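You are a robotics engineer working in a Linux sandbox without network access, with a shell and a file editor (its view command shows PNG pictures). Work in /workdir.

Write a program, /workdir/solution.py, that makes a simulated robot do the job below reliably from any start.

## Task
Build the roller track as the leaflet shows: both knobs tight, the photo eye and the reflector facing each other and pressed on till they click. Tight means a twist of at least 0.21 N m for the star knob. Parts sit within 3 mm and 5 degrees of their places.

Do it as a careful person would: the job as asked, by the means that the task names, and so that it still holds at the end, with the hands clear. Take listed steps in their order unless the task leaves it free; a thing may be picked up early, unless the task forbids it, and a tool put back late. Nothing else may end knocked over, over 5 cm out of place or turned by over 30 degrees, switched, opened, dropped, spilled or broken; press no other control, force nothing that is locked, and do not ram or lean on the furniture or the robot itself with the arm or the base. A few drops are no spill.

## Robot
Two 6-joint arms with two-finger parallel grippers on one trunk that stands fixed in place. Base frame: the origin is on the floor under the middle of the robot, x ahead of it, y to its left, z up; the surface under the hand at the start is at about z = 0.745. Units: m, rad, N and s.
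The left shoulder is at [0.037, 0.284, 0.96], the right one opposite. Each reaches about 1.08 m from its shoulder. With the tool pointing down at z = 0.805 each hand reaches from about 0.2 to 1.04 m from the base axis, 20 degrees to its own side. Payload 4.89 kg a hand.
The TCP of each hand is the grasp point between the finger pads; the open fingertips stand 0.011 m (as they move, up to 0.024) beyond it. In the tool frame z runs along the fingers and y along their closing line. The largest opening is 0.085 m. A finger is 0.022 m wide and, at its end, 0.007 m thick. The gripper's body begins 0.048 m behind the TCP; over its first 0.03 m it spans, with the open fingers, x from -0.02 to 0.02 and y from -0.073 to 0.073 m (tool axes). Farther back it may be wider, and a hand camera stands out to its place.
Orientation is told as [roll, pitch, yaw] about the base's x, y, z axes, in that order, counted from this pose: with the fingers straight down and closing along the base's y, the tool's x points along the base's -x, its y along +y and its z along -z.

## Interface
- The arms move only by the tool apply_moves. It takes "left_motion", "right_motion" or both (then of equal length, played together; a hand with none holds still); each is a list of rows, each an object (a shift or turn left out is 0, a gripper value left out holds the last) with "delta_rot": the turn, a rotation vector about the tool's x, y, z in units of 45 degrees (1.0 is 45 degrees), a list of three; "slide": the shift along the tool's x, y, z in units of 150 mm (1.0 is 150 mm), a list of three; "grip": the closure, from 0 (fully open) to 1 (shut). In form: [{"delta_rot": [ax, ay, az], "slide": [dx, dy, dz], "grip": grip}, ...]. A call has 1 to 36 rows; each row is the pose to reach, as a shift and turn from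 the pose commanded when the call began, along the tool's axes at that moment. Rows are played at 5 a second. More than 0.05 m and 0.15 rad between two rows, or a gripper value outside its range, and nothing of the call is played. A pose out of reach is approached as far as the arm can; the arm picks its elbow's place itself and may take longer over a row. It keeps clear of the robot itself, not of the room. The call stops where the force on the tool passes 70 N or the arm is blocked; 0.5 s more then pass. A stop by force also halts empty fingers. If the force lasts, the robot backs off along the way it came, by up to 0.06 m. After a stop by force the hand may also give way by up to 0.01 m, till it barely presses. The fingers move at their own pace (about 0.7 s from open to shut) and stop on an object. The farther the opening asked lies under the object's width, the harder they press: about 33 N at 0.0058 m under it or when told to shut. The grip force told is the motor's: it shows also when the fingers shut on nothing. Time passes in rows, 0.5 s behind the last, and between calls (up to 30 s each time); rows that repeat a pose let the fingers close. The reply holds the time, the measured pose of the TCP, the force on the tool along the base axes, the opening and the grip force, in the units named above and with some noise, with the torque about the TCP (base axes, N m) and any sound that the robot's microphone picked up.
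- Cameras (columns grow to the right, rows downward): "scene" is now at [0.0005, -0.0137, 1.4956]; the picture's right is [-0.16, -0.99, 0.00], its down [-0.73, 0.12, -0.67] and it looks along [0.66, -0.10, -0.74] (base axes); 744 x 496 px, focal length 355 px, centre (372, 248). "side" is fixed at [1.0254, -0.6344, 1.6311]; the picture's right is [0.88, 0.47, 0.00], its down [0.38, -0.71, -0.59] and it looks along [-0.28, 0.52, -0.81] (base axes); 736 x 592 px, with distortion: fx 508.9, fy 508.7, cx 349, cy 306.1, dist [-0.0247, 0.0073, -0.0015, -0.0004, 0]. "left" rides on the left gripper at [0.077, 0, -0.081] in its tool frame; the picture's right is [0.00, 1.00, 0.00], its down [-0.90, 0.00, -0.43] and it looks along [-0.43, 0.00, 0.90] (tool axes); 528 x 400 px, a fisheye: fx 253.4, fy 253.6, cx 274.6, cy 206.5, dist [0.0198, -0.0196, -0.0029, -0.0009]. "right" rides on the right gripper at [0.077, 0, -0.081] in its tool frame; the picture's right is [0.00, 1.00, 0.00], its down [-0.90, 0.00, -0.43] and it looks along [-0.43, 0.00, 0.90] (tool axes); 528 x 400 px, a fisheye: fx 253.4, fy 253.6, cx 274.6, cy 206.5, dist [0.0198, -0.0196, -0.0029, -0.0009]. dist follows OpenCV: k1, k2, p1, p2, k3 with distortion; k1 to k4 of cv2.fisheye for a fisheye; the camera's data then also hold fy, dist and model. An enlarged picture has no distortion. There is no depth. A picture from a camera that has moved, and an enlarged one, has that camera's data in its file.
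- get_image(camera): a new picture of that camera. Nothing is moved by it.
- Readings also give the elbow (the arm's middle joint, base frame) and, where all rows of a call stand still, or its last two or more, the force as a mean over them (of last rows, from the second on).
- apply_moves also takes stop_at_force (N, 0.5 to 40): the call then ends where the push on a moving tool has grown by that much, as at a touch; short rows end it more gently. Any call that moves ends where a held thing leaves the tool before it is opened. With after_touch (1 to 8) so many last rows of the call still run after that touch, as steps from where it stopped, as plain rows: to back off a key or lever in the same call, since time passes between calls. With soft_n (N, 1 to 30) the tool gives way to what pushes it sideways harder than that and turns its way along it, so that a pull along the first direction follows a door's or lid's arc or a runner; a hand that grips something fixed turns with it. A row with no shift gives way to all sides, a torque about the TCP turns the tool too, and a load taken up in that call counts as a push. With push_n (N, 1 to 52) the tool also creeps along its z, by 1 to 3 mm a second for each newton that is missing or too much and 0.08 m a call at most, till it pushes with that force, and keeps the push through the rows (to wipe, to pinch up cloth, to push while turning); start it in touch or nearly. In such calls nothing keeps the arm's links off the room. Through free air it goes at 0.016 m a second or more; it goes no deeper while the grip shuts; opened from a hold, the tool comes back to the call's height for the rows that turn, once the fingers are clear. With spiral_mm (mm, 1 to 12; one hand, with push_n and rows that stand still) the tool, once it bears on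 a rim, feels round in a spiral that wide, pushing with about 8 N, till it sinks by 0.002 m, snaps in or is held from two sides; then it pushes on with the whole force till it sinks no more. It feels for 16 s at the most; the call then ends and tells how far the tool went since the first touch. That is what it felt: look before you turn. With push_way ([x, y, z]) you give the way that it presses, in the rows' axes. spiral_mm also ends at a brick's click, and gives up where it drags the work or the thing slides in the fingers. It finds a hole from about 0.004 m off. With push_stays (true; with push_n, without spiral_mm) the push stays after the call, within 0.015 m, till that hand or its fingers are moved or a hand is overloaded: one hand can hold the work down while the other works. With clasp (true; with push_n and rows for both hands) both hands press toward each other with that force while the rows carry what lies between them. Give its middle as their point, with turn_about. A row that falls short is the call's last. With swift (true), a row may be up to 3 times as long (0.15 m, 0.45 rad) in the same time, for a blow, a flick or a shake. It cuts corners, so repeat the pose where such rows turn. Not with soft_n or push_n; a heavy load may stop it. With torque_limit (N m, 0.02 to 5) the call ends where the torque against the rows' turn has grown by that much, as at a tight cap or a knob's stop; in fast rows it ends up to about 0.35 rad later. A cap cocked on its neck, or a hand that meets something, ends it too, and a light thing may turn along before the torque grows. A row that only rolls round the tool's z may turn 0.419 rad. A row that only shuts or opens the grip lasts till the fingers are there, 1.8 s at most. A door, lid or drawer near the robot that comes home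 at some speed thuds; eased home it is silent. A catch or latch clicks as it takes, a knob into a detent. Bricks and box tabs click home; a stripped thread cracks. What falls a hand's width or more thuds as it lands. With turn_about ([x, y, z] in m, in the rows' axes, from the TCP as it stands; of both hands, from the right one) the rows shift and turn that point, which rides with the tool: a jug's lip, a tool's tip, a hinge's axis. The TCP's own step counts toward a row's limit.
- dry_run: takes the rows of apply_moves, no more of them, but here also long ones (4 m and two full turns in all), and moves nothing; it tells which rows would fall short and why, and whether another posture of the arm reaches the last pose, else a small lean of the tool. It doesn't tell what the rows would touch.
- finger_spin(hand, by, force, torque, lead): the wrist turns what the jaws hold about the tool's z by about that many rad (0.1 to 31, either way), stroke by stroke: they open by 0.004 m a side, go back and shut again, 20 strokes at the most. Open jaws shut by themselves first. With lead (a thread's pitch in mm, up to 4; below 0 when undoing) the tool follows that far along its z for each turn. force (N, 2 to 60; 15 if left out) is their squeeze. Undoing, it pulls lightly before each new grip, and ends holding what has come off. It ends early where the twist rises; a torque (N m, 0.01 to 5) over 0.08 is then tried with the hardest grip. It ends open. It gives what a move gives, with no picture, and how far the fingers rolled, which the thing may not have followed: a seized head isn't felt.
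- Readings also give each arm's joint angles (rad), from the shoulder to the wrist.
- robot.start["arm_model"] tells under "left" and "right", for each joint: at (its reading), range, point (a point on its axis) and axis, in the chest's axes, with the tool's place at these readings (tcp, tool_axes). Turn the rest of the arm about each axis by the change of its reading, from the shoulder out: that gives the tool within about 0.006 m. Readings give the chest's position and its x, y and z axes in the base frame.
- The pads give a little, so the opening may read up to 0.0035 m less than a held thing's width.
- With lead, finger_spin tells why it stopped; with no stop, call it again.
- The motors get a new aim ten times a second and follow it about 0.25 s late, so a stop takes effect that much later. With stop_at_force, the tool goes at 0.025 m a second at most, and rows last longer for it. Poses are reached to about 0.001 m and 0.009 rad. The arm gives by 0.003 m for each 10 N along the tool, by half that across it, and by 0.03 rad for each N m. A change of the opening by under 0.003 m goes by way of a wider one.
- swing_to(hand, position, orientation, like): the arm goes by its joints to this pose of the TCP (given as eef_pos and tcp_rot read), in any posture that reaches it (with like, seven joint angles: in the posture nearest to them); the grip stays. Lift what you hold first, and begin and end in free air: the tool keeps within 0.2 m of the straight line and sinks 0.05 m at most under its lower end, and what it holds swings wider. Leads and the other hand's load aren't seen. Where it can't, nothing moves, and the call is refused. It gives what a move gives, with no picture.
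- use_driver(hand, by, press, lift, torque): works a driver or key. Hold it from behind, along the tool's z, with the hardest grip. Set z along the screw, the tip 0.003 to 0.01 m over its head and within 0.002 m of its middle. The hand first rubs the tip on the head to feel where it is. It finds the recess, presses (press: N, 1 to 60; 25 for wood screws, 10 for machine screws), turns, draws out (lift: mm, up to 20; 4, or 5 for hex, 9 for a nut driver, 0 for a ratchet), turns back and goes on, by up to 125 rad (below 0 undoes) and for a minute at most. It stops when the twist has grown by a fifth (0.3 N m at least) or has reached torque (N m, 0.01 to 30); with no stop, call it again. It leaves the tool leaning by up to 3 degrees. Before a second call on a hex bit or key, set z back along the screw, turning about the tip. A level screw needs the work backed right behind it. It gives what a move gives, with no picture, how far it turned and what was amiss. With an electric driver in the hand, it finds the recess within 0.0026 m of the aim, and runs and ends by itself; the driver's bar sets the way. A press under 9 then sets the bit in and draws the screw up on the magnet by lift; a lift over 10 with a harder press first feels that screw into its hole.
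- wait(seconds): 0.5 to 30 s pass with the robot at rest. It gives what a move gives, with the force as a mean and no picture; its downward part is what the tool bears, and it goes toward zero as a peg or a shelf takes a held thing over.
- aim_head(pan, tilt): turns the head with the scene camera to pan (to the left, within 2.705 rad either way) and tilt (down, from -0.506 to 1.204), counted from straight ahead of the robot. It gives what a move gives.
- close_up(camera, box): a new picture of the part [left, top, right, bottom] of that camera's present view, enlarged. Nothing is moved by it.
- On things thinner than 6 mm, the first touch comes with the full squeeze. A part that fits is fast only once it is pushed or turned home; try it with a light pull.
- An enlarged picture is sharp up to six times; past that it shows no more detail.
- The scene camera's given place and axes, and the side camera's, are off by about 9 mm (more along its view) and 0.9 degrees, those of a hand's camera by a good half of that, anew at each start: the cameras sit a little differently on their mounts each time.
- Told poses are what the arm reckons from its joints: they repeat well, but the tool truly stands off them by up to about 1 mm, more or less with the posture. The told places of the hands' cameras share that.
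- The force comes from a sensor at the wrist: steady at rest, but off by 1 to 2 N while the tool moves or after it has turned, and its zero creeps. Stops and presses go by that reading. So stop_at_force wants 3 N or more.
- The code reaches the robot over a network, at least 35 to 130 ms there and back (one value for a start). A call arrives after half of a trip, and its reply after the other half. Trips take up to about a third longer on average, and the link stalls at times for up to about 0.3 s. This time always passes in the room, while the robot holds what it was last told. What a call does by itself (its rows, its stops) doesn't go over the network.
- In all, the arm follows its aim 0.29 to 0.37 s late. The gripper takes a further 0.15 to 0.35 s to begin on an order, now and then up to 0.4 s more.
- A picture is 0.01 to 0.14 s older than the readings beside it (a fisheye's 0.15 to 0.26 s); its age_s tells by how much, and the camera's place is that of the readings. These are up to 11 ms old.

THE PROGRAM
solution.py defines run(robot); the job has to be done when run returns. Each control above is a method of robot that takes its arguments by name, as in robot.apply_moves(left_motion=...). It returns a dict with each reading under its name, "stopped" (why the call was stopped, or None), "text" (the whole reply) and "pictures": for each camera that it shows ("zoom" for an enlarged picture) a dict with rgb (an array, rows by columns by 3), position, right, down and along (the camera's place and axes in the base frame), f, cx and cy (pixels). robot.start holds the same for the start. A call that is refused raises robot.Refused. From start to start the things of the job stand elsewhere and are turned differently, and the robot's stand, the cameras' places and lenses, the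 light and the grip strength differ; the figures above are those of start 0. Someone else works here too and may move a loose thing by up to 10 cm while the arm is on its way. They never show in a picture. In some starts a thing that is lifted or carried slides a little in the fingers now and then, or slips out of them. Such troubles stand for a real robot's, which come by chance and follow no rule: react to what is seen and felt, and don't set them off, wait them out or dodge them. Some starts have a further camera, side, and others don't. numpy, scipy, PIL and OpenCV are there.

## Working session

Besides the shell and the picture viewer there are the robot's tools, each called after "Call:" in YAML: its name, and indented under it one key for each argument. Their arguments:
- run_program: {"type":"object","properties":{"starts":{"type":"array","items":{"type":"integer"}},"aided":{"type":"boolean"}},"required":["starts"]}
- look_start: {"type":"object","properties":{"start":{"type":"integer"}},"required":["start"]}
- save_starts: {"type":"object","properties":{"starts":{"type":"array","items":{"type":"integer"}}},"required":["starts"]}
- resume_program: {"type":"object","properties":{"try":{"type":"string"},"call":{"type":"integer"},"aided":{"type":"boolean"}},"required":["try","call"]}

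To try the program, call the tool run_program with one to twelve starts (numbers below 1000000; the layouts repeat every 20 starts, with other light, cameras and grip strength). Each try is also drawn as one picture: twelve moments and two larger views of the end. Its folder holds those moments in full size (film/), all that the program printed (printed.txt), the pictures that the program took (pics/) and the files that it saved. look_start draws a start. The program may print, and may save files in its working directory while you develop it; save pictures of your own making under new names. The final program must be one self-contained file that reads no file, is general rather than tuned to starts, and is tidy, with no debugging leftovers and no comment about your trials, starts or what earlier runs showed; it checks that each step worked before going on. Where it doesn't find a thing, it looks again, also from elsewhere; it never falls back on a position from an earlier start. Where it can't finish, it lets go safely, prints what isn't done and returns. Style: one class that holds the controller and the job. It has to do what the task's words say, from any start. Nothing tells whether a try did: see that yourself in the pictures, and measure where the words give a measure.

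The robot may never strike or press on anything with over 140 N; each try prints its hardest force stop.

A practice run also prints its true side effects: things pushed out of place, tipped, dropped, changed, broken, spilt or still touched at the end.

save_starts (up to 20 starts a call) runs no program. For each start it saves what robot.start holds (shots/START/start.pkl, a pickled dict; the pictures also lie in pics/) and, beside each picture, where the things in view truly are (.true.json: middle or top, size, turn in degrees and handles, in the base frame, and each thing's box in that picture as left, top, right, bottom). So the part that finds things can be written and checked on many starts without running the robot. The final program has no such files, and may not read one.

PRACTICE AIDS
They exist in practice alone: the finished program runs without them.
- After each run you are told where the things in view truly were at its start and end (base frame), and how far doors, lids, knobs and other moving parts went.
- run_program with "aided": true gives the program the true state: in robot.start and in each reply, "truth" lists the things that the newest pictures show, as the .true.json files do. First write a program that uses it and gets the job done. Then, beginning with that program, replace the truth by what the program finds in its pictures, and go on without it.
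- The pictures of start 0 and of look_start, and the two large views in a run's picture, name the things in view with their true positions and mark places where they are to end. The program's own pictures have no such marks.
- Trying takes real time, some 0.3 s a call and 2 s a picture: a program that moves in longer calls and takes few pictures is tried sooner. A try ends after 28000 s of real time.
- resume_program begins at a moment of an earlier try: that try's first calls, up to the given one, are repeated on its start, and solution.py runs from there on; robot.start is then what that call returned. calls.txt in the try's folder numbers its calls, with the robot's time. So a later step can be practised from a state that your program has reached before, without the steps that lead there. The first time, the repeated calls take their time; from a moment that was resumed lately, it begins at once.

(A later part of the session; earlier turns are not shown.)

View /tmp/m.png

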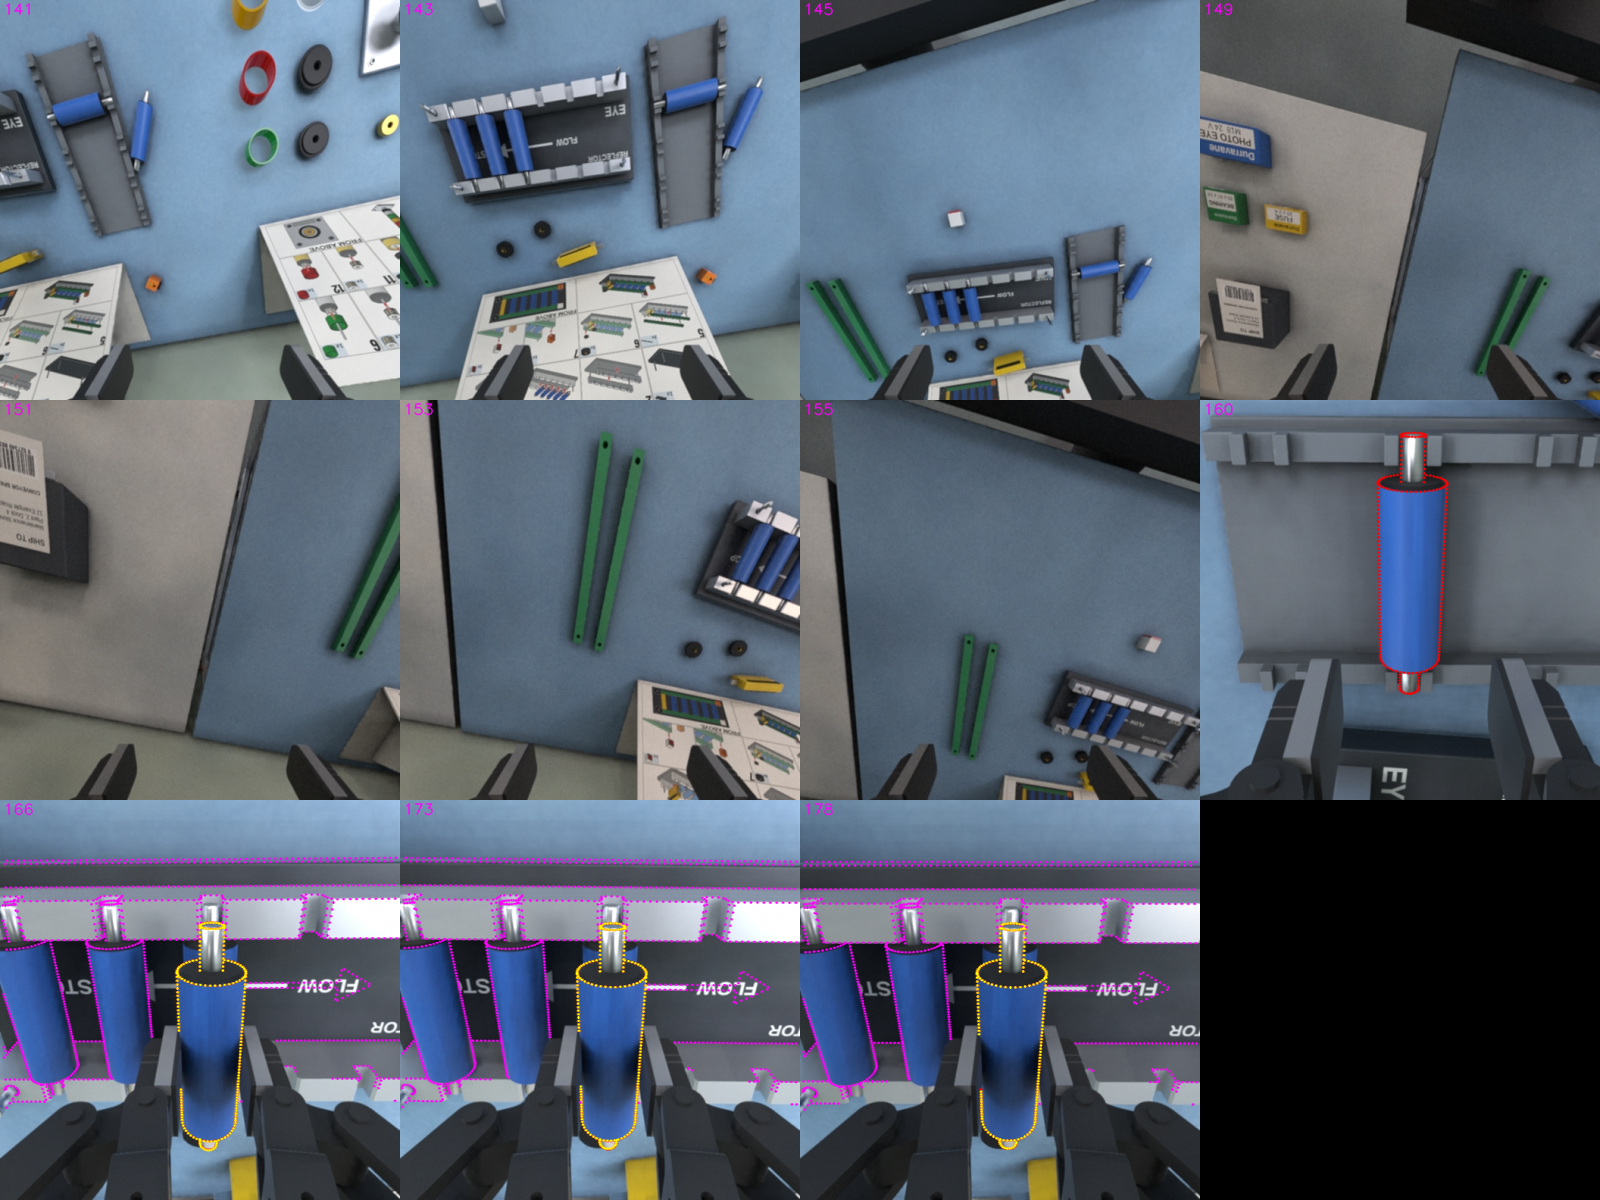

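```bash
cd /workdir && wc -l src/* && cat src/10_head.py src/20_geometry.py
```

```text
   61 src/10_head.py
  179 src/20_geometry.py
  147 src/30_arm.py
  196 src/40_vision.py
  159 src/50_find.py
  263 src/60_job.py
 1005 total
"""Builds the roller track: side frames, rollers, end stop, guide rails, knobs, photo eye, reflector.

Everything is found with the hand cameras. Each part has a model of convex solids that is fitted to the
pictures: on the table before it is gripped, in the fingers before it is set down, and in its place after.
Poses are 4 x 4 matrices; a part's origin is the middle of its underside, or of a roller's axis.
"""
from collections import Counter
from itertools import combinations, product
from types import SimpleNamespace as Record

import cv2
import numpy as np
from scipy.optimize import least_squares
from scipy.spatial import ConvexHull
from scipy.spatial.transform import Rotation

MM = 0.001
TABLE = 0.745
SIDE = {"left": 1, "right": -1}
ARM_BASE = (0.06, 0.42, 0.96)
DOWN = np.diag([-1.0, 1.0, -1.0, 1.0])
CAMERA_PLACE, CAMERA_TILT = (0.077, 0.0, -0.081), 0.4445
FAR_BOX, LONG_BOX = [125, 2, 425, 260], [215, 2, 335, 365]
NEAR_BOX, CLOSE_BOX = [215, 70, 335, 350], [190, 115, 360, 295]

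# The bed's frame has x along the flow arrow; sizes in mm.
POST_X, POST_Y = 128, 46
NOTCHES = (-105, -63, -21, 21, 63, 105)
BED_TOP, FRAME_TOP, RAIL_TOP, STUD_TOP, POST_TOP = 18, 52, 70, 77.2, 86

# The choices for gripping each part (mm, in its frame): the ways across it (turn in degrees, width, and where the
# middle of that width lies on x), the fingertips' heights, and the shifts toward the camera's side.
# A rail is held off its middle, so that the camera sees its hole.
GRIPS = {"frame": ([(0, 16, 0)], (14, 20, 25), (0, -7, 7)),
         "rail": ([(0, 16, 0)], (5.5, 8), (42, 30, 54)),
         "roller": ([(0, 24, 0)], (-8, -5, -3), (0, -8, 8, -16, 16, -24, 24, -32, 32)),
         "stop": ([(0, 20, 0)], (30, 35), (0, -8, 8, -16, 16)),
         "knob": ([(0, 32, 0), (60, 32, 0), (120, 32, 0)], (4.5,), (0,)),
         "eye": ([(0, 22, 0), (90, 27, 2.5)], (10, 15), (0,)),
         "reflector": ([(0, 22, 0), (90, 25, 1.5)], (10, 15), (0,))}
# The choices for how much wider than the part the fingers open (mm, with a cost), and for the tool's lean (rad).
SPARES, LEANS, RELAY_COST = ((14, 0), (8, 0.15), (5, 0.35)), ((0,), (-0.44, -0.22, 0.22, 0.44)), 1.5
KNOB_TWIST = 0.3
# How high over its seat a part first meets the track, and how high it is held while the camera looks (mm).
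DROPS = {"frame": (68, 82), "rail": (34, 48), "roller": (14, 32), "stop": (34, 48),
         "knob": (7, 45), "eye": (16, 55), "reflector": (16, 55)}

# The map of the table: x and y limits and the side of a cell.
MAP_X, MAP_Y, CELL = (0.12, 1.16), (-0.8, 0.8), 0.002
# Where the left hand looks from (the right one opposite), and the shifts (x, y, yaw) for further looks.
SURVEY = ((0.5, 0.44), (0.82, 0.44), (0.77, 0.13), (0.5, 0.12))
SURVEY_SHIFTS = ((0, 0, 0), (-0.03, 0.05, -0.2), (-0.05, -0.03, 0.2))
# A leaflet's profile behind its lower edge (mm).
LEAFLET = ((0, 0), (150, 270), (200, 270), (200, 0))
# How each thing shows on the map: its colour, and its length, width and height (mm).
LOOKS = {"bed": ("track", 300, 130, 18), "cradle": ("grey", 112, 250, 8), "frame": ("light", 280, 16, 30),
         "rail": ("green", 280, 16, 16), "roller": ("blue", 72, 24, 15), "stop": ("yellow", 73, 18, 45),
         "knob": ("black", 27, 27, 14), "eye": ("orange", 22, 22, 26), "reflector": ("light", 22, 22, 28)}


class RollerTrack:
    # ------------------------------------------------------------------ poses and solids

    @staticmethod
    def pose(shift=(0, 0, 0), turn=(0, 0, 0)):
        shift = np.asarray(shift, float)
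        matrix = np.zeros(shift.shape[:-1] + (4, 4))
        matrix[..., :3, :3] = Rotation.from_rotvec(turn).as_matrix()
        matrix[..., :3, 3], matrix[..., 3, 3] = shift, 1
        return matrix

    def at(self, x=0, y=0, z=0, yaw=0):
        """A pose from a shift in mm and a turn about z."""
        return self.pose(np.array([x, y, z]) * MM, (0, 0, yaw))

    def level(self, pose):
        """A pose without its tilt."""
        return self.pose(pose[:3, 3], (0, 0, np.arctan2(pose[1, 0], pose[0, 0])))

    def resting(self, pose):
        """A pose set flat on the table."""
        return self.level(self.raised(pose, TABLE - pose[2, 3]))

    @staticmethod
    def carry(pose, points):
        return points @ np.swapaxes(pose[..., :3, :3], -1, -2) + pose[..., None, :3, 3]

    @staticmethod
    def apart(one, other):
        """The distance and the angle between two poses."""
        step = np.linalg.inv(one) @ other
        return np.linalg.norm(step[:3, 3]), Rotation.from_matrix(step[:3, :3]).magnitude()

    @staticmethod
    def solid(corners, colour=None):
        corners = np.array(corners, float) * MM
        planes = ConvexHull(corners).equations
        first = np.unique(planes.round(6) + 0.0, axis=0, return_index=True)[1]
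        return Record(corners=corners, planes=planes[first], colour=colour)

    def block(self, x, y, z, colour=None):
        """A box; each side is given by its two limits, or by one number for plus and minus."""
        return self.solid(list(product(*[(-s, s) if np.isscalar(s) else s for s in (x, y, z)])), colour)

    def rod(self, axis, middle, rings, colour=None, sides=24):
        """A round solid along an axis, from its rings (place on the axis, radius)."""
        angles = np.linspace(0, 2 * np.pi, sides, endpoint=False)
        circle = np.c_[np.cos(angles), np.sin(angles)] * 1.005
        return self.solid(np.vstack([np.insert(middle + radius * circle, axis, place, axis=1)
                                     for place, radius in rings]), colour)

    def shape(self, solids, marks=(), spacing=1.5):
        """A model: points along the solids' edges and the marks' outlines, and coloured points on the faces."""
        lines, skin, colours = [], [], []
        for solid in solids:
            on = np.abs(solid.corners @ solid.planes[:, :3].T + solid.planes[:, 3]) < 1e-7
            for i, j in combinations(range(len(solid.planes)), 2):
                ends = solid.corners[on[:, i] & on[:, j]]
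                if len(ends) == 2:
                    lines.append((*ends, solid.planes[i, :3], solid.planes[j, :3]))
            for face, plane in zip(on.T, solid.planes) if solid.colour else ():
                corners = solid.corners[face]
                middle, area = corners.mean(0), np.prod(np.linalg.svd(corners - corners.mean(0))[1][:2])
                for k in range(int(np.clip(area / (3 * spacing * MM) ** 2, 1, 40))):
                    share = 0.9 * np.sqrt((k * 0.618 + 0.5) % 1)
                    skin.append([middle + share * (corners[k % len(corners)] - middle), plane[:3]])
                    colours.append(solid.colour)
        up = np.array([0.0, 0.0, 1.0])
        for outline in marks:
            outline = np.array(outline, float) * MM
            lines += [(start, end, up, up) for start, end in zip(outline, np.roll(outline, 1, axis=0))]
        edges = []
        for start, end, one, other in lines:
            length = np.linalg.norm(end - start)
            count = max(1, round(length / (spacing * MM)))
            edges += [[start + (end - start) * (k + 0.5) / count, (end - start) / length, one, other]
                      for k in range(count)]
        edges = np.array(edges)
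        aside = (edges[:, 2] - edges[:, 3]) * 0.1 * MM
        flush = self.inside(solids, edges[:, 0] + aside) | self.inside(solids, edges[:, 0] - aside)
        flush &= np.abs(aside).any(axis=1)
        corners = np.vstack([solid.corners for solid in solids])
        return Record(solids=solids, edges=edges[~flush], skin=np.array(skin).reshape(-1, 2, 3),
                      colours=np.array(colours), corners=corners, middle=(corners.min(0) + corners.max(0)) / 2)

    def joined(self, parts):
        """One model from several (kind, pose)."""
        def moved(rows, pose):
            return rows @ pose[:3, :3].T + np.eye(rows.shape[1], 1) * pose[:3, 3]

        parts = [(self.shapes[kind], pose) for kind, pose in parts]
        solids = [Record(corners=self.carry(pose, solid.corners), planes=solid.planes @ np.linalg.inv(pose))
                  for shape, pose in parts for solid in shape.solids]
        return Record(solids=solids, middle=parts[0][0].middle,
                      edges=np.vstack([moved(shape.edges, pose) for shape, pose in parts]),
                      skin=np.vstack([moved(shape.skin, pose) for shape, pose in parts]),
                      colours=np.concatenate([shape.colours for shape, _ in parts]))

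    @staticmethod
    def inside(solids, points):
        return np.any([(points @ s.planes[:, :3].T + s.planes[:, 3]).max(1) < -1e-6 for s in solids], axis=0)

    def make_shapes(self):
        def ring(x, y, z, radius):
            return [(x + radius * np.cos(a), y + radius * np.sin(a), z) for a in np.arange(16) * np.pi / 8]

        def tooth(low, high, chamfers):
            profile = [(low, 24), (high, 24), (low, 32.5), (high, 32.5),
                       (low + 1.5 * chamfers[0], 34), (high - 1.5 * chamfers[1], 34)]
            profile = [p for k, p in enumerate(profile) if k not in (2, 3) or chamfers[k - 2]]
            return self.solid([(x, y, z) for x, z in profile for y in (-8, 8)], "light")

        posts = [self.rod(2, (-POST_X, y), ((BED_TOP, 2.85), (POST_TOP - 4.5, 2.85), (POST_TOP, 1.3)))
                 for y in (-POST_Y, POST_Y)]
        studs = [self.rod(2, (POST_X, y), ((BED_TOP, 2.9), (STUD_TOP - 1, 2.9), (STUD_TOP, 2.3)))
                 for y in (-POST_Y, POST_Y)]
        arrow = [(x, y, BED_TOP) for x, y in (
            (-23.5, 1.6), (52, 1.6), (52, 10.5), (70.5, 0), (52, -10.5), (52, -1.6), (-23.5, -1.6))]
        limits = [-140] + [n + s for n in NOTCHES for s in (-4.4, 4.4)] + [140]
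        teeth = [tooth(limits[2 * k], limits[2 * k + 1], (k > 0, k < 6)) for k in range(7)]
        pegs = [self.block((x - 4, x + 4), (y - 2, y + 2), (14, 20))
                for x in (-50, 50) for y in np.add.outer(np.arange(-2, 3) * 52, (-7, 7)).ravel()]
        return {
            "bed": self.shape([self.block(149.8, 64.8, (0, BED_TOP), "dark")] + posts + studs, [arrow], 3),
            "frame": self.shape([self.block(140, 8, (0, 24))] + teeth,
                                [ring(x, 0, 34, 3.7) for x in (-POST_X, POST_X)], 2.5),
            "rail": self.shape([self.block(140, 8, (0, 18), "green")],
                               [ring(x, 0, 18, 3.7) for x in (-POST_X, POST_X)], 2.5),
            "roller": self.shape([self.rod(0, (0, 0), ((-36, 12), (36, 12)), "blue"),
                                  self.rod(0, (0, 0), ((-52, 4), (52, 4)))]),
            "stop": self.shape([self.block(36.3, 8, (0, 52), "yellow"), self.block(52, 3.9, (24, 32)),
                                self.block(30, 10, (41, 51))]),
            "knob": self.shape([self.rod(2, (0, 0), ((4, 15.1), (16, 15.1)), "black"),
                                self.rod(2, (0, 0), ((0, 7), (4, 7)))], [ring(0, 0, 16, 4.4)]),
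            "eye": self.shape([self.block(10.8, 10.8, (0, 30), "orange"), self.rod(0, (0, 17.3), ((11, 8.2), (16, 8.2)))],
                              [[(1.7, -4.2, 30), (9, 0, 30), (1.7, 4.2, 30)]], 1),
            "reflector": self.shape([self.block(10.9, 10.9, (0, 30), "light"),
                                     self.block((11, 14), 10, (1, 29), "red")], spacing=1),
            "cradle": self.shape([self.block(56, 125, (0, 4), "grey"), self.block((-54, -46), 125, (4, 14)),
                                  self.block((46, 54), 125, (4, 14))] + pegs, spacing=4),
        }

    @staticmethod
    def fingertip(opening):
        """How far the fingertips stand beyond the TCP."""
        return np.sqrt(0.057 ** 2 - (opening / 2 - 0.0056) ** 2) - 0.0328

    def gripper(self, opening):
        """The solids of a hand in its tool frame: body, wrist, camera, and each finger's pad, back and links."""
        gap, tip = opening / 2 / MM, self.fingertip(opening) / MM
        knuckle = 65 + gap / 5
        solids = [self.block(20, 44, (-78, -51)), self.rod(2, (0, 0), ((-240, 44), (-70, 44)), sides=8),
                  self.block((55, 100), 22, (-125, -62))]
        outlines = ((11, ((gap, tip), (gap + 7, tip), (gap + 7, tip - 37), (gap, tip - 37))),
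                    (7.5, ((gap + 6, tip - 4), (gap + 10.5, tip - 4), (gap + 13, tip - 9), (gap + 13, tip - 40), (gap + 6, tip - 40))),
                    (19, ((gap - 0.5, tip - 41), (gap + 13, tip - 41), (20, -78), (5, -78))),
                    (14, ((gap + 10, tip - 36), (gap + 31, tip - 39), (knuckle, -62), (knuckle, -78), (30, -78))))
        return solids + [self.solid([(x, side * y, z) for x in (-half, half) for y, z in outline])
                         for half, outline in outlines for side in (-1, 1)]

    def hand_points(self, opening):
        """Points all over a hand, in its tool frame."""
        key, share = round(opening, 3), np.linspace(0, 1, 5)[:, None]
        if key not in self.hands:
            points = [one + share * (other - one) for solid in self.gripper(key)
                      for one, other in combinations(solid.corners, 2)]
            self.hands[key] = np.unique(np.vstack(points).round(4), axis=0)
        return self.hands[key]

    def clearance(self, points, obstacles, limit=0.02):
        """How far each set of points stays from the obstacles (solids, pose) as it comes down from above."""
        gaps = np.full(points.shape[:-1], limit)
        for solids, pose in obstacles:
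            corners = self.carry(pose, np.vstack([solid.corners for solid in solids]))
            near = np.all((points > corners.min(0) - (limit, limit, 1)) & (points < corners.max(0) + limit), axis=-1)
            for solid in solids if near.any() else ():
                planes = solid.planes @ np.linalg.inv(pose)
                planes = planes[planes[:, 2] > -0.2]
                gaps[near] = np.minimum(gaps[near], (points[near] @ planes[:, :3].T + planes[:, 3]).max(1))
        return gaps.min(-1, initial=limit)
```

```bash
cd /workdir && cat src/30_arm.py src/40_vision.py
```

```text
    # ------------------------------------------------------------------ arms

    def __init__(self, robot):
        self.robot, self.reading = robot, robot.start
        self.aim = {hand: self.tool(hand) for hand in SIDE}
        self.told_mount = self.pose(CAMERA_PLACE, (0, -CAMERA_TILT, 0)) @ self.at(yaw=np.pi / 2)
        self.mount = {hand: self.told_mount for hand in SIDE}
        self.table_tint = {hand: np.array([-0.22, 0.11]) for hand in SIDE}
        self.shapes, self.hands = self.make_shapes(), {}
        self.grid = np.dstack(np.meshgrid(np.arange(*MAP_X, CELL), np.arange(*MAP_Y, CELL)))
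        self.hand = self.table = self.bed = self.held = self.attempt = None
        self.room, self.clutter, self.loose, self.built, self.failures = [], [], [], [], []
        self.surveys = self.clicks = 0

    def tool(self, hand):
        pose = self.pose(self.reading[hand + "_eef_pos"])
        pose[:3, :3] = Rotation.from_euler("xyz", self.reading[hand + "_tcp_rot"]).as_matrix()
        return pose @ DOWN

    def down(self, x, y, z, yaw):
        return self.pose((x, y, z), (0, 0, yaw)) @ DOWN

    def raised(self, pose, height):
        return self.pose((0, 0, height)) @ pose

    @staticmethod
    def posture(hand, pose):
        """The arm's stretch, the turn of its shoulder and the roll of its wrist for a tool pose."""
        wrist = pose[:3, 3] - 0.242 * pose[:3, 2] - np.multiply(ARM_BASE, (1, SIDE[hand], 1))
        turn = np.arctan2(wrist[1], wrist[0]) + SIDE[hand] * np.arcsin(min(1, 0.134 / np.hypot(*wrist[:2])))
        across = np.array([-np.sin(turn), np.cos(turn), 0])
        out = np.cross(pose[:3, 2], across)
        out /= np.linalg.norm(out)
        link = wrist - 0.1 * out
        return np.linalg.norm(link - across * (link @ across)), turn, np.arctan2(-out @ pose[:3, 1], -out @ pose[:3, 0])

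    def reaches(self, hand, pose):
        stretch, _, roll = self.posture(hand, pose)
        from_other = np.hypot(pose[0, 3] - ARM_BASE[0], pose[1, 3] + ARM_BASE[1] * SIDE[hand])
        return 0.17 < stretch < 0.808 and abs(roll) < 2.9 and from_other > 0.36

    def play(self, way, opening=None, **options):
        """Takes the working hand through a list of poses; tells whether that ran without a stop."""
        hand = self.hand
        for first in range(0, len(way), 36):
            part = np.array(way[first:first + 36])
            rows = [{"slide": (step[:3, 3] / 0.15).tolist(),
                     "delta_rot": (Rotation.from_matrix(step[:3, :3]).as_rotvec() / (np.pi / 4)).tolist()}
                    for step in np.linalg.inv(self.aim[hand]) @ part]
            for row in rows if opening is not None else ():
                row["grip"] = float(np.clip(1 - opening / 0.085, 0, 1))
            self.reading = self.robot.apply_moves(**{hand + "_motion": rows}, **options)
            start, self.aim[hand], tool = self.aim[hand], part[-1], self.tool(hand)
            self.clicks += any(sound in str(self.reading.get("heard")) for sound in ("snap", "click"))
            distance, angle = self.apart(part[-1], tool)
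            stopped = self.reading["stopped"] or distance > 0.02 or angle > 0.08
            if stopped:
                run = part[-1, :3, 3] - start[:3, 3]
                share = (tool[:3, 3] - start[:3, 3]) @ run / (run @ run + 1e-12)
                self.aim[hand] = self.pose(run * share) @ start if "as much as was asked" in self.reading["text"] else tool
            if self.held and self.reading[hand + "_opening"] < self.held.width - 7 * MM:
                self.held = None
                raise RuntimeError("it slipped out of the fingers")
            if stopped:
                return False
        return True

    def line(self, start, goal, step=0.04):
        """Poses from one to the other that start and end gently, bend round the arm's base and spare the wrist."""
        turn = sum(self.posture(self.hand, goal)[1:]) - sum(self.posture(self.hand, start)[1:])
        rest = Rotation.from_matrix((self.at(yaw=-turn) @ goal)[:3, :3] @ start[:3, :3].T).as_rotvec()
        base = complex(ARM_BASE[0], ARM_BASE[1] * SIDE[self.hand])
        ends = [complex(*pose[:2, 3]) - base for pose in (start, goal)]
        length = np.linalg.norm(goal[:3, 3] - start[:3, 3])
        count = int(np.pi / 2 * max(length / step, (abs(turn) + np.linalg.norm(rest)) / 0.14) * 1.05) + 1
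        way = []
        for share in (1 - np.cos(np.arange(1, count + 1) * np.pi / count)) / 2:
            spot = base + (abs(ends[0]) + share * (abs(ends[1]) - abs(ends[0]))) * np.exp(
                1j * (np.angle(ends[0]) + share * np.angle(ends[1] / ends[0])))
            way.append(self.at(yaw=turn * share) @ self.pose(turn=rest * share) @ start)
            way[-1][:3, 3] = spot.real, spot.imag, start[2, 3] + share * (goal[2, 3] - start[2, 3])
        return way

    def move(self, *goals, opening=None):
        """Moves through free air by way of the given poses, and makes sure that the hand has arrived."""
        hand, way = self.hand, [self.aim[self.hand]]
        for goal in goals:
            way += self.line(way[-1], goal)
        for _ in range(3):
            if not self.play(way[1:] + way[-1:] * 2, opening):
                break
            miss = self.tool(hand)[:3, 3] - goal[:3, 3]
            twist = Rotation.from_matrix(self.tool(hand)[:3, :3] @ goal[:3, :3].T).as_rotvec()
            miss, twist = miss - miss.clip(-0.6 * MM, 0.6 * MM), twist - twist.clip(-0.006, 0.006)
            self.aim[hand] = self.pose(turn=twist) @ goal
            self.aim[hand][:3, 3] = goal[:3, 3] + miss
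            if np.linalg.norm(miss) < 0.7 * MM and np.linalg.norm(twist) < 0.004:
                return
            way = [self.aim[hand]] + self.line(self.aim[hand], goal)
        if self.reading["stopped"] or self.apart(self.tool(hand), goal)[0] > 3 * MM:
            raise RuntimeError("a move fell short")

    def obstacles(self, without=None):
        things = [thing for thing in self.loose if thing is not without]
        found = self.room + self.clutter + [(self.shapes[thing.kind].solids, thing.pose) for thing in things]
        return found if self.bed is None else found + [(self.track().solids, self.bed)]

    def track(self):
        return self.joined([("bed", np.eye(4))] + self.built)

    def travel(self, goal, opening=None):
        """Goes up, across above everything in the way, and down to a pose."""
        points = self.hand_points(opening or self.reading[self.hand + "_opening"])[::3]
        if self.held:
            points = np.vstack([points, self.carry(self.held.pose, self.shapes[self.held.kind].edges[::2, 0])])
        start = self.aim[self.hand]
        ends, obstacles = [start, goal], self.obstacles()
        for height in np.arange(min(start[2, 3], goal[2, 3]), 1.2, 0.015):
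            lifted = [self.raised(pose, max(0, height - pose[2, 3])) for pose in (start, goal)]
            ends = [new if self.reaches(self.hand, new) else old for new, old in zip(lifted, ends)]
            if height > max(start[2, 3], goal[2, 3]) - 0.015:
                swept = self.carry(np.array(ends + self.line(*ends, step=0.015)), points)
                if swept[..., 2].min() > TABLE + 0.02 and self.clearance(swept, obstacles).min() > 0.011:
                    break
        self.move(*ends, goal, opening=opening)

    def feel(self, goal, force, step):
        """Goes straight to a pose in short steps; tells whether it got there without a touch of that force."""
        start = self.aim[self.hand]
        count = int(np.linalg.norm(goal[:3, 3] - start[:3, 3]) / step) + 1
        way = [self.pose((start[:3, 3] - goal[:3, 3]) * (1 - k / count)) @ goal for k in range(1, count + 1)]
        return self.play(way + way[-1:], stop_at_force=force)

    def grip(self, opening):
        self.play([self.aim[self.hand]] * 5, opening)

    def park(self):
        if self.hand:
            self.travel(self.down(0.4, 0.78 * SIDE[self.hand], 1.15, 0.6 * SIDE[self.hand]))
        self.hand = None

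    def use(self, hand):
        """Makes a hand the working one; the other waits aside."""
        if hand != self.hand:
            self.park()
            self.hand = hand

    # ------------------------------------------------------------------ pictures

    def look(self, box):
        return self.make_view(self.hand, self.robot.close_up(camera=self.hand, box=box)["pictures"]["zoom"])

    def make_view(self, hand, picture):
        axes = Rotation.from_matrix(np.array([picture["right"], picture["down"], picture["along"]]).T).as_matrix()
        tool = self.pose(self.reading[hand + "_eef_pos"])
        tool[:3, :3] = axes @ self.told_mount[:3, :3].T
        rgb = np.asarray(picture["rgb"], np.float32)
        return Record(hand=hand, tool=tool, f=picture["f"], centre=np.array([picture["cx"], picture["cy"]]) - 0.5,
                      size=np.array(rgb.shape[1::-1]), tone=cv2.GaussianBlur(rgb, (0, 0), 0.7), ridges=None,
                      colours=self.colour_maps(hand, rgb), fingers=self.gripper(self.reading[hand + "_opening"]))

    def colour_maps(self, hand, rgb):
        """How well each pixel suits each colour, judged against the table's own tint and brightness."""
        def ramp(value, low, high):
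            return np.clip((value - low) / (high - low), 0, 1).astype(np.float32)

        logs = np.log(cv2.GaussianBlur(rgb, (0, 0), 0.9) + 6)
        tint, level = logs[..., (0, 2)] - logs[..., 1:2], logs.mean(-1)
        table, sample = self.table_tint[hand], tint[::3, ::3][level[::3, ::3] > 4]
        for reach in (0.1, 0.08, 0.06, 0.05):
            near = np.linalg.norm(sample - table, axis=1) < reach
            if near.sum() > 1500:
                table = sample[near].mean(0)
        self.table_tint[hand] = 0.7 * self.table_tint[hand] + 0.3 * table
        red, blue = np.moveaxis(tint - table - (0.19, -0.12), -1, 0)
        strength, hue = np.hypot(red, blue), np.degrees(np.arctan2(blue, red))

        def coloured(middle, width, least):
            off = np.abs((hue - middle + 180) % 360 - 180)
            return ramp(off, width + 5, width - 5) * ramp(strength, 0.75 * least, 1.25 * least)

        maps = {"blue": coloured(132, 22, 0.45), "green": coloured(210, 28, 0.4), "yellow": coloured(275, 16, 0.6),
                "orange": coloured(307, 16, 0.55), "red": coloured(355, 28, 0.4)}
        maps["table"] = coloured(150, 35, 0.125) * (1 - maps["blue"])
        weight = cv2.resize(maps["table"] * (level > 3.8), None, fx=0.125, fy=0.125, interpolation=cv2.INTER_AREA)
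        small = cv2.resize(level * maps["table"] * (level > 3.8), weight.shape[::-1], interpolation=cv2.INTER_AREA)
        usual = (small.sum() + 4.9) / (weight.sum() + 1)
        around = (cv2.GaussianBlur(small, (0, 0), 2.5) + 0.02 * usual) / (cv2.GaussianBlur(weight, (0, 0), 2.5) + 0.02)
        level -= cv2.resize(around.astype(np.float32), level.shape[::-1])
        maps["grey"] = ramp(strength, 0.17, 0.09)
        maps["light"] = maps["grey"] * ramp(level, -0.25, -0.05)
        maps["dark"] = maps["grey"] * ramp(level, -0.05, -0.25)
        maps["black"] = ramp(strength, 0.3, 0.2) * ramp(level, -0.5, -0.8)
        maps["track"] = np.max([maps[colour] for colour in ("dark", "blue", "green", "yellow")], axis=0)
        maps["table"] *= ramp(level, -1.3, -0.9)
        return maps

    def camera(self, view):
        return view.tool @ self.mount[view.hand]

    def project(self, view, points, camera=None):
        seen = self.carry(np.linalg.inv(self.camera(view) if camera is None else camera), points)
        return seen[..., :2] / np.maximum(seen[..., 2:], 0.01) * view.f + view.centre

    def in_sight(self, view, points, blockers=()):
        """Which points are in the picture and hidden by neither the hand nor the blockers (solids, pose)."""
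        pixels = self.project(view, points)
        free = np.all((pixels > 4) & (pixels < view.size - 5), axis=1)
        for solids, pose in [(view.fingers, view.tool), *blockers]:
            back = np.linalg.inv(pose)
            eye, ends = (back @ self.camera(view))[:3, 3], self.carry(back, points)
            for solid in solids:
                outside = solid.planes[:, :3] @ eye + solid.planes[:, 3] + 0.05 * MM
                if outside.max() > 0:
                    rate = (ends - eye) @ solid.planes[:, :3].T + 1e-12
                    enter = np.where(rate < 0, -outside / rate, 0).max(1)
                    free &= enter > np.where(rate > 0, -outside / rate, 1).min(1).clip(max=1)
        return free

    def features(self, view, shape, pose, blockers):
        """The model's edge points and upward skin points that the view can show."""
        blockers = [(shape.solids, pose), *blockers]
        eye = (np.linalg.inv(pose) @ self.camera(view))[:3, 3]
        facing = np.einsum("nkj,nj->nk", shape.edges[:, 2:], eye - shape.edges[:, 0]) > 0
        bend = np.einsum("nj,nj->n", shape.edges[:, 2], shape.edges[:, 3])
        edges = shape.edges[np.where((bend > 0.8) & (bend < 0.999), facing[:, 0] != facing[:, 1], facing.any(1))]
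        edges = edges[self.in_sight(view, self.carry(pose, edges[:, 0]), blockers)]
        rays = eye - shape.skin[:, 0]
        shown = np.einsum("nj,nj->n", shape.skin[:, 1], rays) > 0.35 * np.linalg.norm(rays, axis=1)
        shown &= shape.skin[:, 1] @ pose[2, :3] > (0.3 if "light" in shape.colours else -0.3)
        shown &= self.in_sight(view, self.carry(pose, shape.skin[:, 0]), blockers)
        return Record(view=view, points=edges[:, 0], along=edges[:, 1], skin=shape.skin[shown, 0],
                      colours=shape.colours[shown])

    def edge_normals(self, seen, pose):
        pixels = self.project(seen.view, self.carry(pose, seen.points))
        along = self.project(seen.view, self.carry(pose, seen.points + seen.along * 1e-4)) - pixels
        return pixels, along[:, ::-1] * (-1, 1) / (np.linalg.norm(along, axis=1, keepdims=True) + 1e-12)

    @staticmethod
    def ridge_maps(view):
        """For eight directions, how clearly an edge across that direction runs through each pixel."""
        if view.ridges is None:
            roots = np.sqrt(view.tone + 10)
            dx, dy = cv2.Sobel(roots, -1, 1, 0, scale=1 / 8), cv2.Sobel(roots, -1, 0, 1, scale=1 / 8)
            view.ridges = []
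            for angle in np.arange(8) * np.pi / 8:
                across = np.linalg.norm(dx * np.cos(angle) + dy * np.sin(angle), axis=2)
                along = np.linalg.norm(dy * np.cos(angle) - dx * np.sin(angle), axis=2)
                clear = np.maximum(across - along - 0.03, 0).astype(np.float32)
                view.ridges.append(clear / (clear + 0.25))
        return view.ridges

    def match_edges(self, seen, pose, reach):
        """Where the picture shows an edge within reach (pixels) of each model edge point."""
        pixels, normals = self.edge_normals(seen, pose)
        steps = np.arange(-reach - 1, reach + 1.1, 0.5)
        grid = (pixels[:, None] + steps[:, None] * normals[:, None]).astype(np.float32)
        profile = cv2.remap(seen.view.tone, grid[..., 0], grid[..., 1], cv2.INTER_CUBIC, borderMode=cv2.BORDER_REPLICATE)
        slope, steps = np.linalg.norm(profile[:, 2:] - profile[:, :-2], axis=2), steps[2:-2]
        left, middle, right = slope[:, :-2], slope[:, 1:-1], slope[:, 2:]
        merit = np.where((middle >= left) & (middle > right), middle * np.exp(-(steps / reach) ** 2), 0)
        best = np.arange(len(pixels)), merit.argmax(1)
        finer = 0.25 * (left[best] - right[best]) / np.minimum(left[best] - 2 * middle[best] + right[best], -1e-6)
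        weight = np.where(merit[best] > 0, np.clip((middle[best] - 3) / 12, 0, 1), 0)
        return pixels + (steps[best[1]] + finer.clip(-0.25, 0.25))[:, None] * normals, normals, weight

    def rate(self, seen, pose, trials, blur):
        """How well each trial pose near a pose suits the picture: its edges and its colours, both from 0 to 1."""
        view = seen.view

        def cells(points):
            pixels = np.rint(self.project(view, self.carry(trials, points))).astype(int)
            return pixels[..., 1].clip(0, view.size[1] - 1), pixels[..., 0].clip(0, view.size[0] - 1)

        ridges = self.ridge_maps(view)
        if blur >= 1:
            disc = cv2.getStructuringElement(cv2.MORPH_ELLIPSE, (2 * int(blur) + 1,) * 2)
            ridges = [cv2.GaussianBlur(cv2.dilate(ridge, disc), (0, 0), blur / 2) for ridge in ridges]
        normals = self.edge_normals(seen, pose)[1]
        direction = np.rint(np.arctan2(normals[:, 1], normals[:, 0]) * 8 / np.pi).astype(int) % 8
        stride = 1 + len(trials) * len(direction) // 400000
        edge = np.array(ridges)[(direction[::stride], *cells(seen.points[::stride]))].mean(1)
        shares = [view.colours[colour][cells(seen.skin[seen.colours == colour])] for colour in set(seen.colours)]
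        return edge, np.hstack(shares).mean(1) if shares else np.zeros(len(trials))

    def fit(self, view, shape, guess, spread, blockers=(), axes=None):
        """The model's pose in a view, within a spread (three shifts in mm, three turns in degrees, along the
        base's or the given axes) of a guess, with how well its edges and colours suit; None if out of sight."""
        spread = np.r_[np.multiply(spread[:3], MM), np.radians(spread[3:])]
        frame = self.pose(self.carry(guess, shape.middle)[0])
        frame[:3, :3] = np.eye(3) if axes is None else axes[:3, :3]
        rest = np.linalg.inv(frame) @ guess

        def moved(step):
            return frame @ self.pose(step[..., :3] * spread[:3], step[..., 3:] * spread[3:]) @ rest

        def refine(step):
            seen = self.features(view, shape, moved(step), blockers)
            if len(seen.points) < 12:
                return None
            for reach in (3, 2, 2, 1.5):
                found, normals, weight = self.match_edges(seen, moved(step), reach)
                for _ in range(3):
                    nearby = moved(step + np.vstack([np.zeros(6), 1e-3 * np.eye(6)]))
                    off = ((self.project(view, self.carry(nearby, seen.points)) - found) * normals).sum(-1)
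                    slope = (off[1:] - off[0]) / 1e-3
                    trust = slope * weight / (1 + (off[0] * 2.4 / reach) ** 2) ** 2 * min(2, 400 / len(weight))
                    firmness = trust @ slope.T + 4 * np.eye(6)
                    step = step - np.linalg.solve(firmness, trust @ off[0] + 4 * step)
            pose = moved(step)
            edge, colour = self.rate(seen, pose, pose[None], 0)
            merit = np.mean(weight / (1 + (off[0] / 0.7) ** 2)) + 0.5 * edge[0] + 0.2 * colour[0] - 0.01 * step @ step
            return Record(pose=pose, edge=edge[0], colour=colour[0], merit=merit, seen=seen, step=step, firmness=firmness)

        def best_of(results):
            return max(filter(None, results), key=lambda result: result.merit, default=None)

        random, steps, width = np.random.default_rng(0), np.zeros((1, 6)), np.ones(6)
        for _ in range(5):
            seen = self.features(view, shape, moved(steps[0]), blockers)
            if len(seen.points) < 12:
                return None
            nearby = self.project(view, self.carry(moved(steps[0] + np.vstack([np.zeros(6), np.eye(6)])), seen.points))
            sweep = np.linalg.norm(nearby[1:] - nearby[0], axis=-1).mean(1)
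            trials = steps[random.integers(len(steps), size=1500)] + random.uniform(-1, 1, (1500, 6)) * width
            steps, blur = np.vstack([steps, trials]).clip(-1.2, 1.2), (sweep * width).max() / 7
            edge, colour = self.rate(seen, moved(steps[0]), moved(steps), blur)
            steps = steps[np.argsort(-(edge + 0.5 * colour - 0.01 * (steps ** 2).sum(1)))[:30]]
            width = np.minimum(width, 3.2 * blur / (sweep + 1e-9))
            if blur < 1:
                break
        distinct = [steps[0]]
        for step in steps[1:]:
            if min(np.abs((step - other) * sweep).max() for other in distinct) > 2.5:
                distinct.append(step)
        best = best_of(map(refine, distinct[:3] + [np.zeros(6)]))
        if best is None:
            return None
        sizes, ways = np.linalg.eigh(best.firmness / np.outer(sweep + 1, sweep + 1))
        weakest = ways[:, np.argmax(np.abs(ways).T @ sweep / sizes ** 0.5)] / (sweep + 1)
        return best_of([best] + [refine(best.step + shift * weakest) for shift in (-7, 7)])
```

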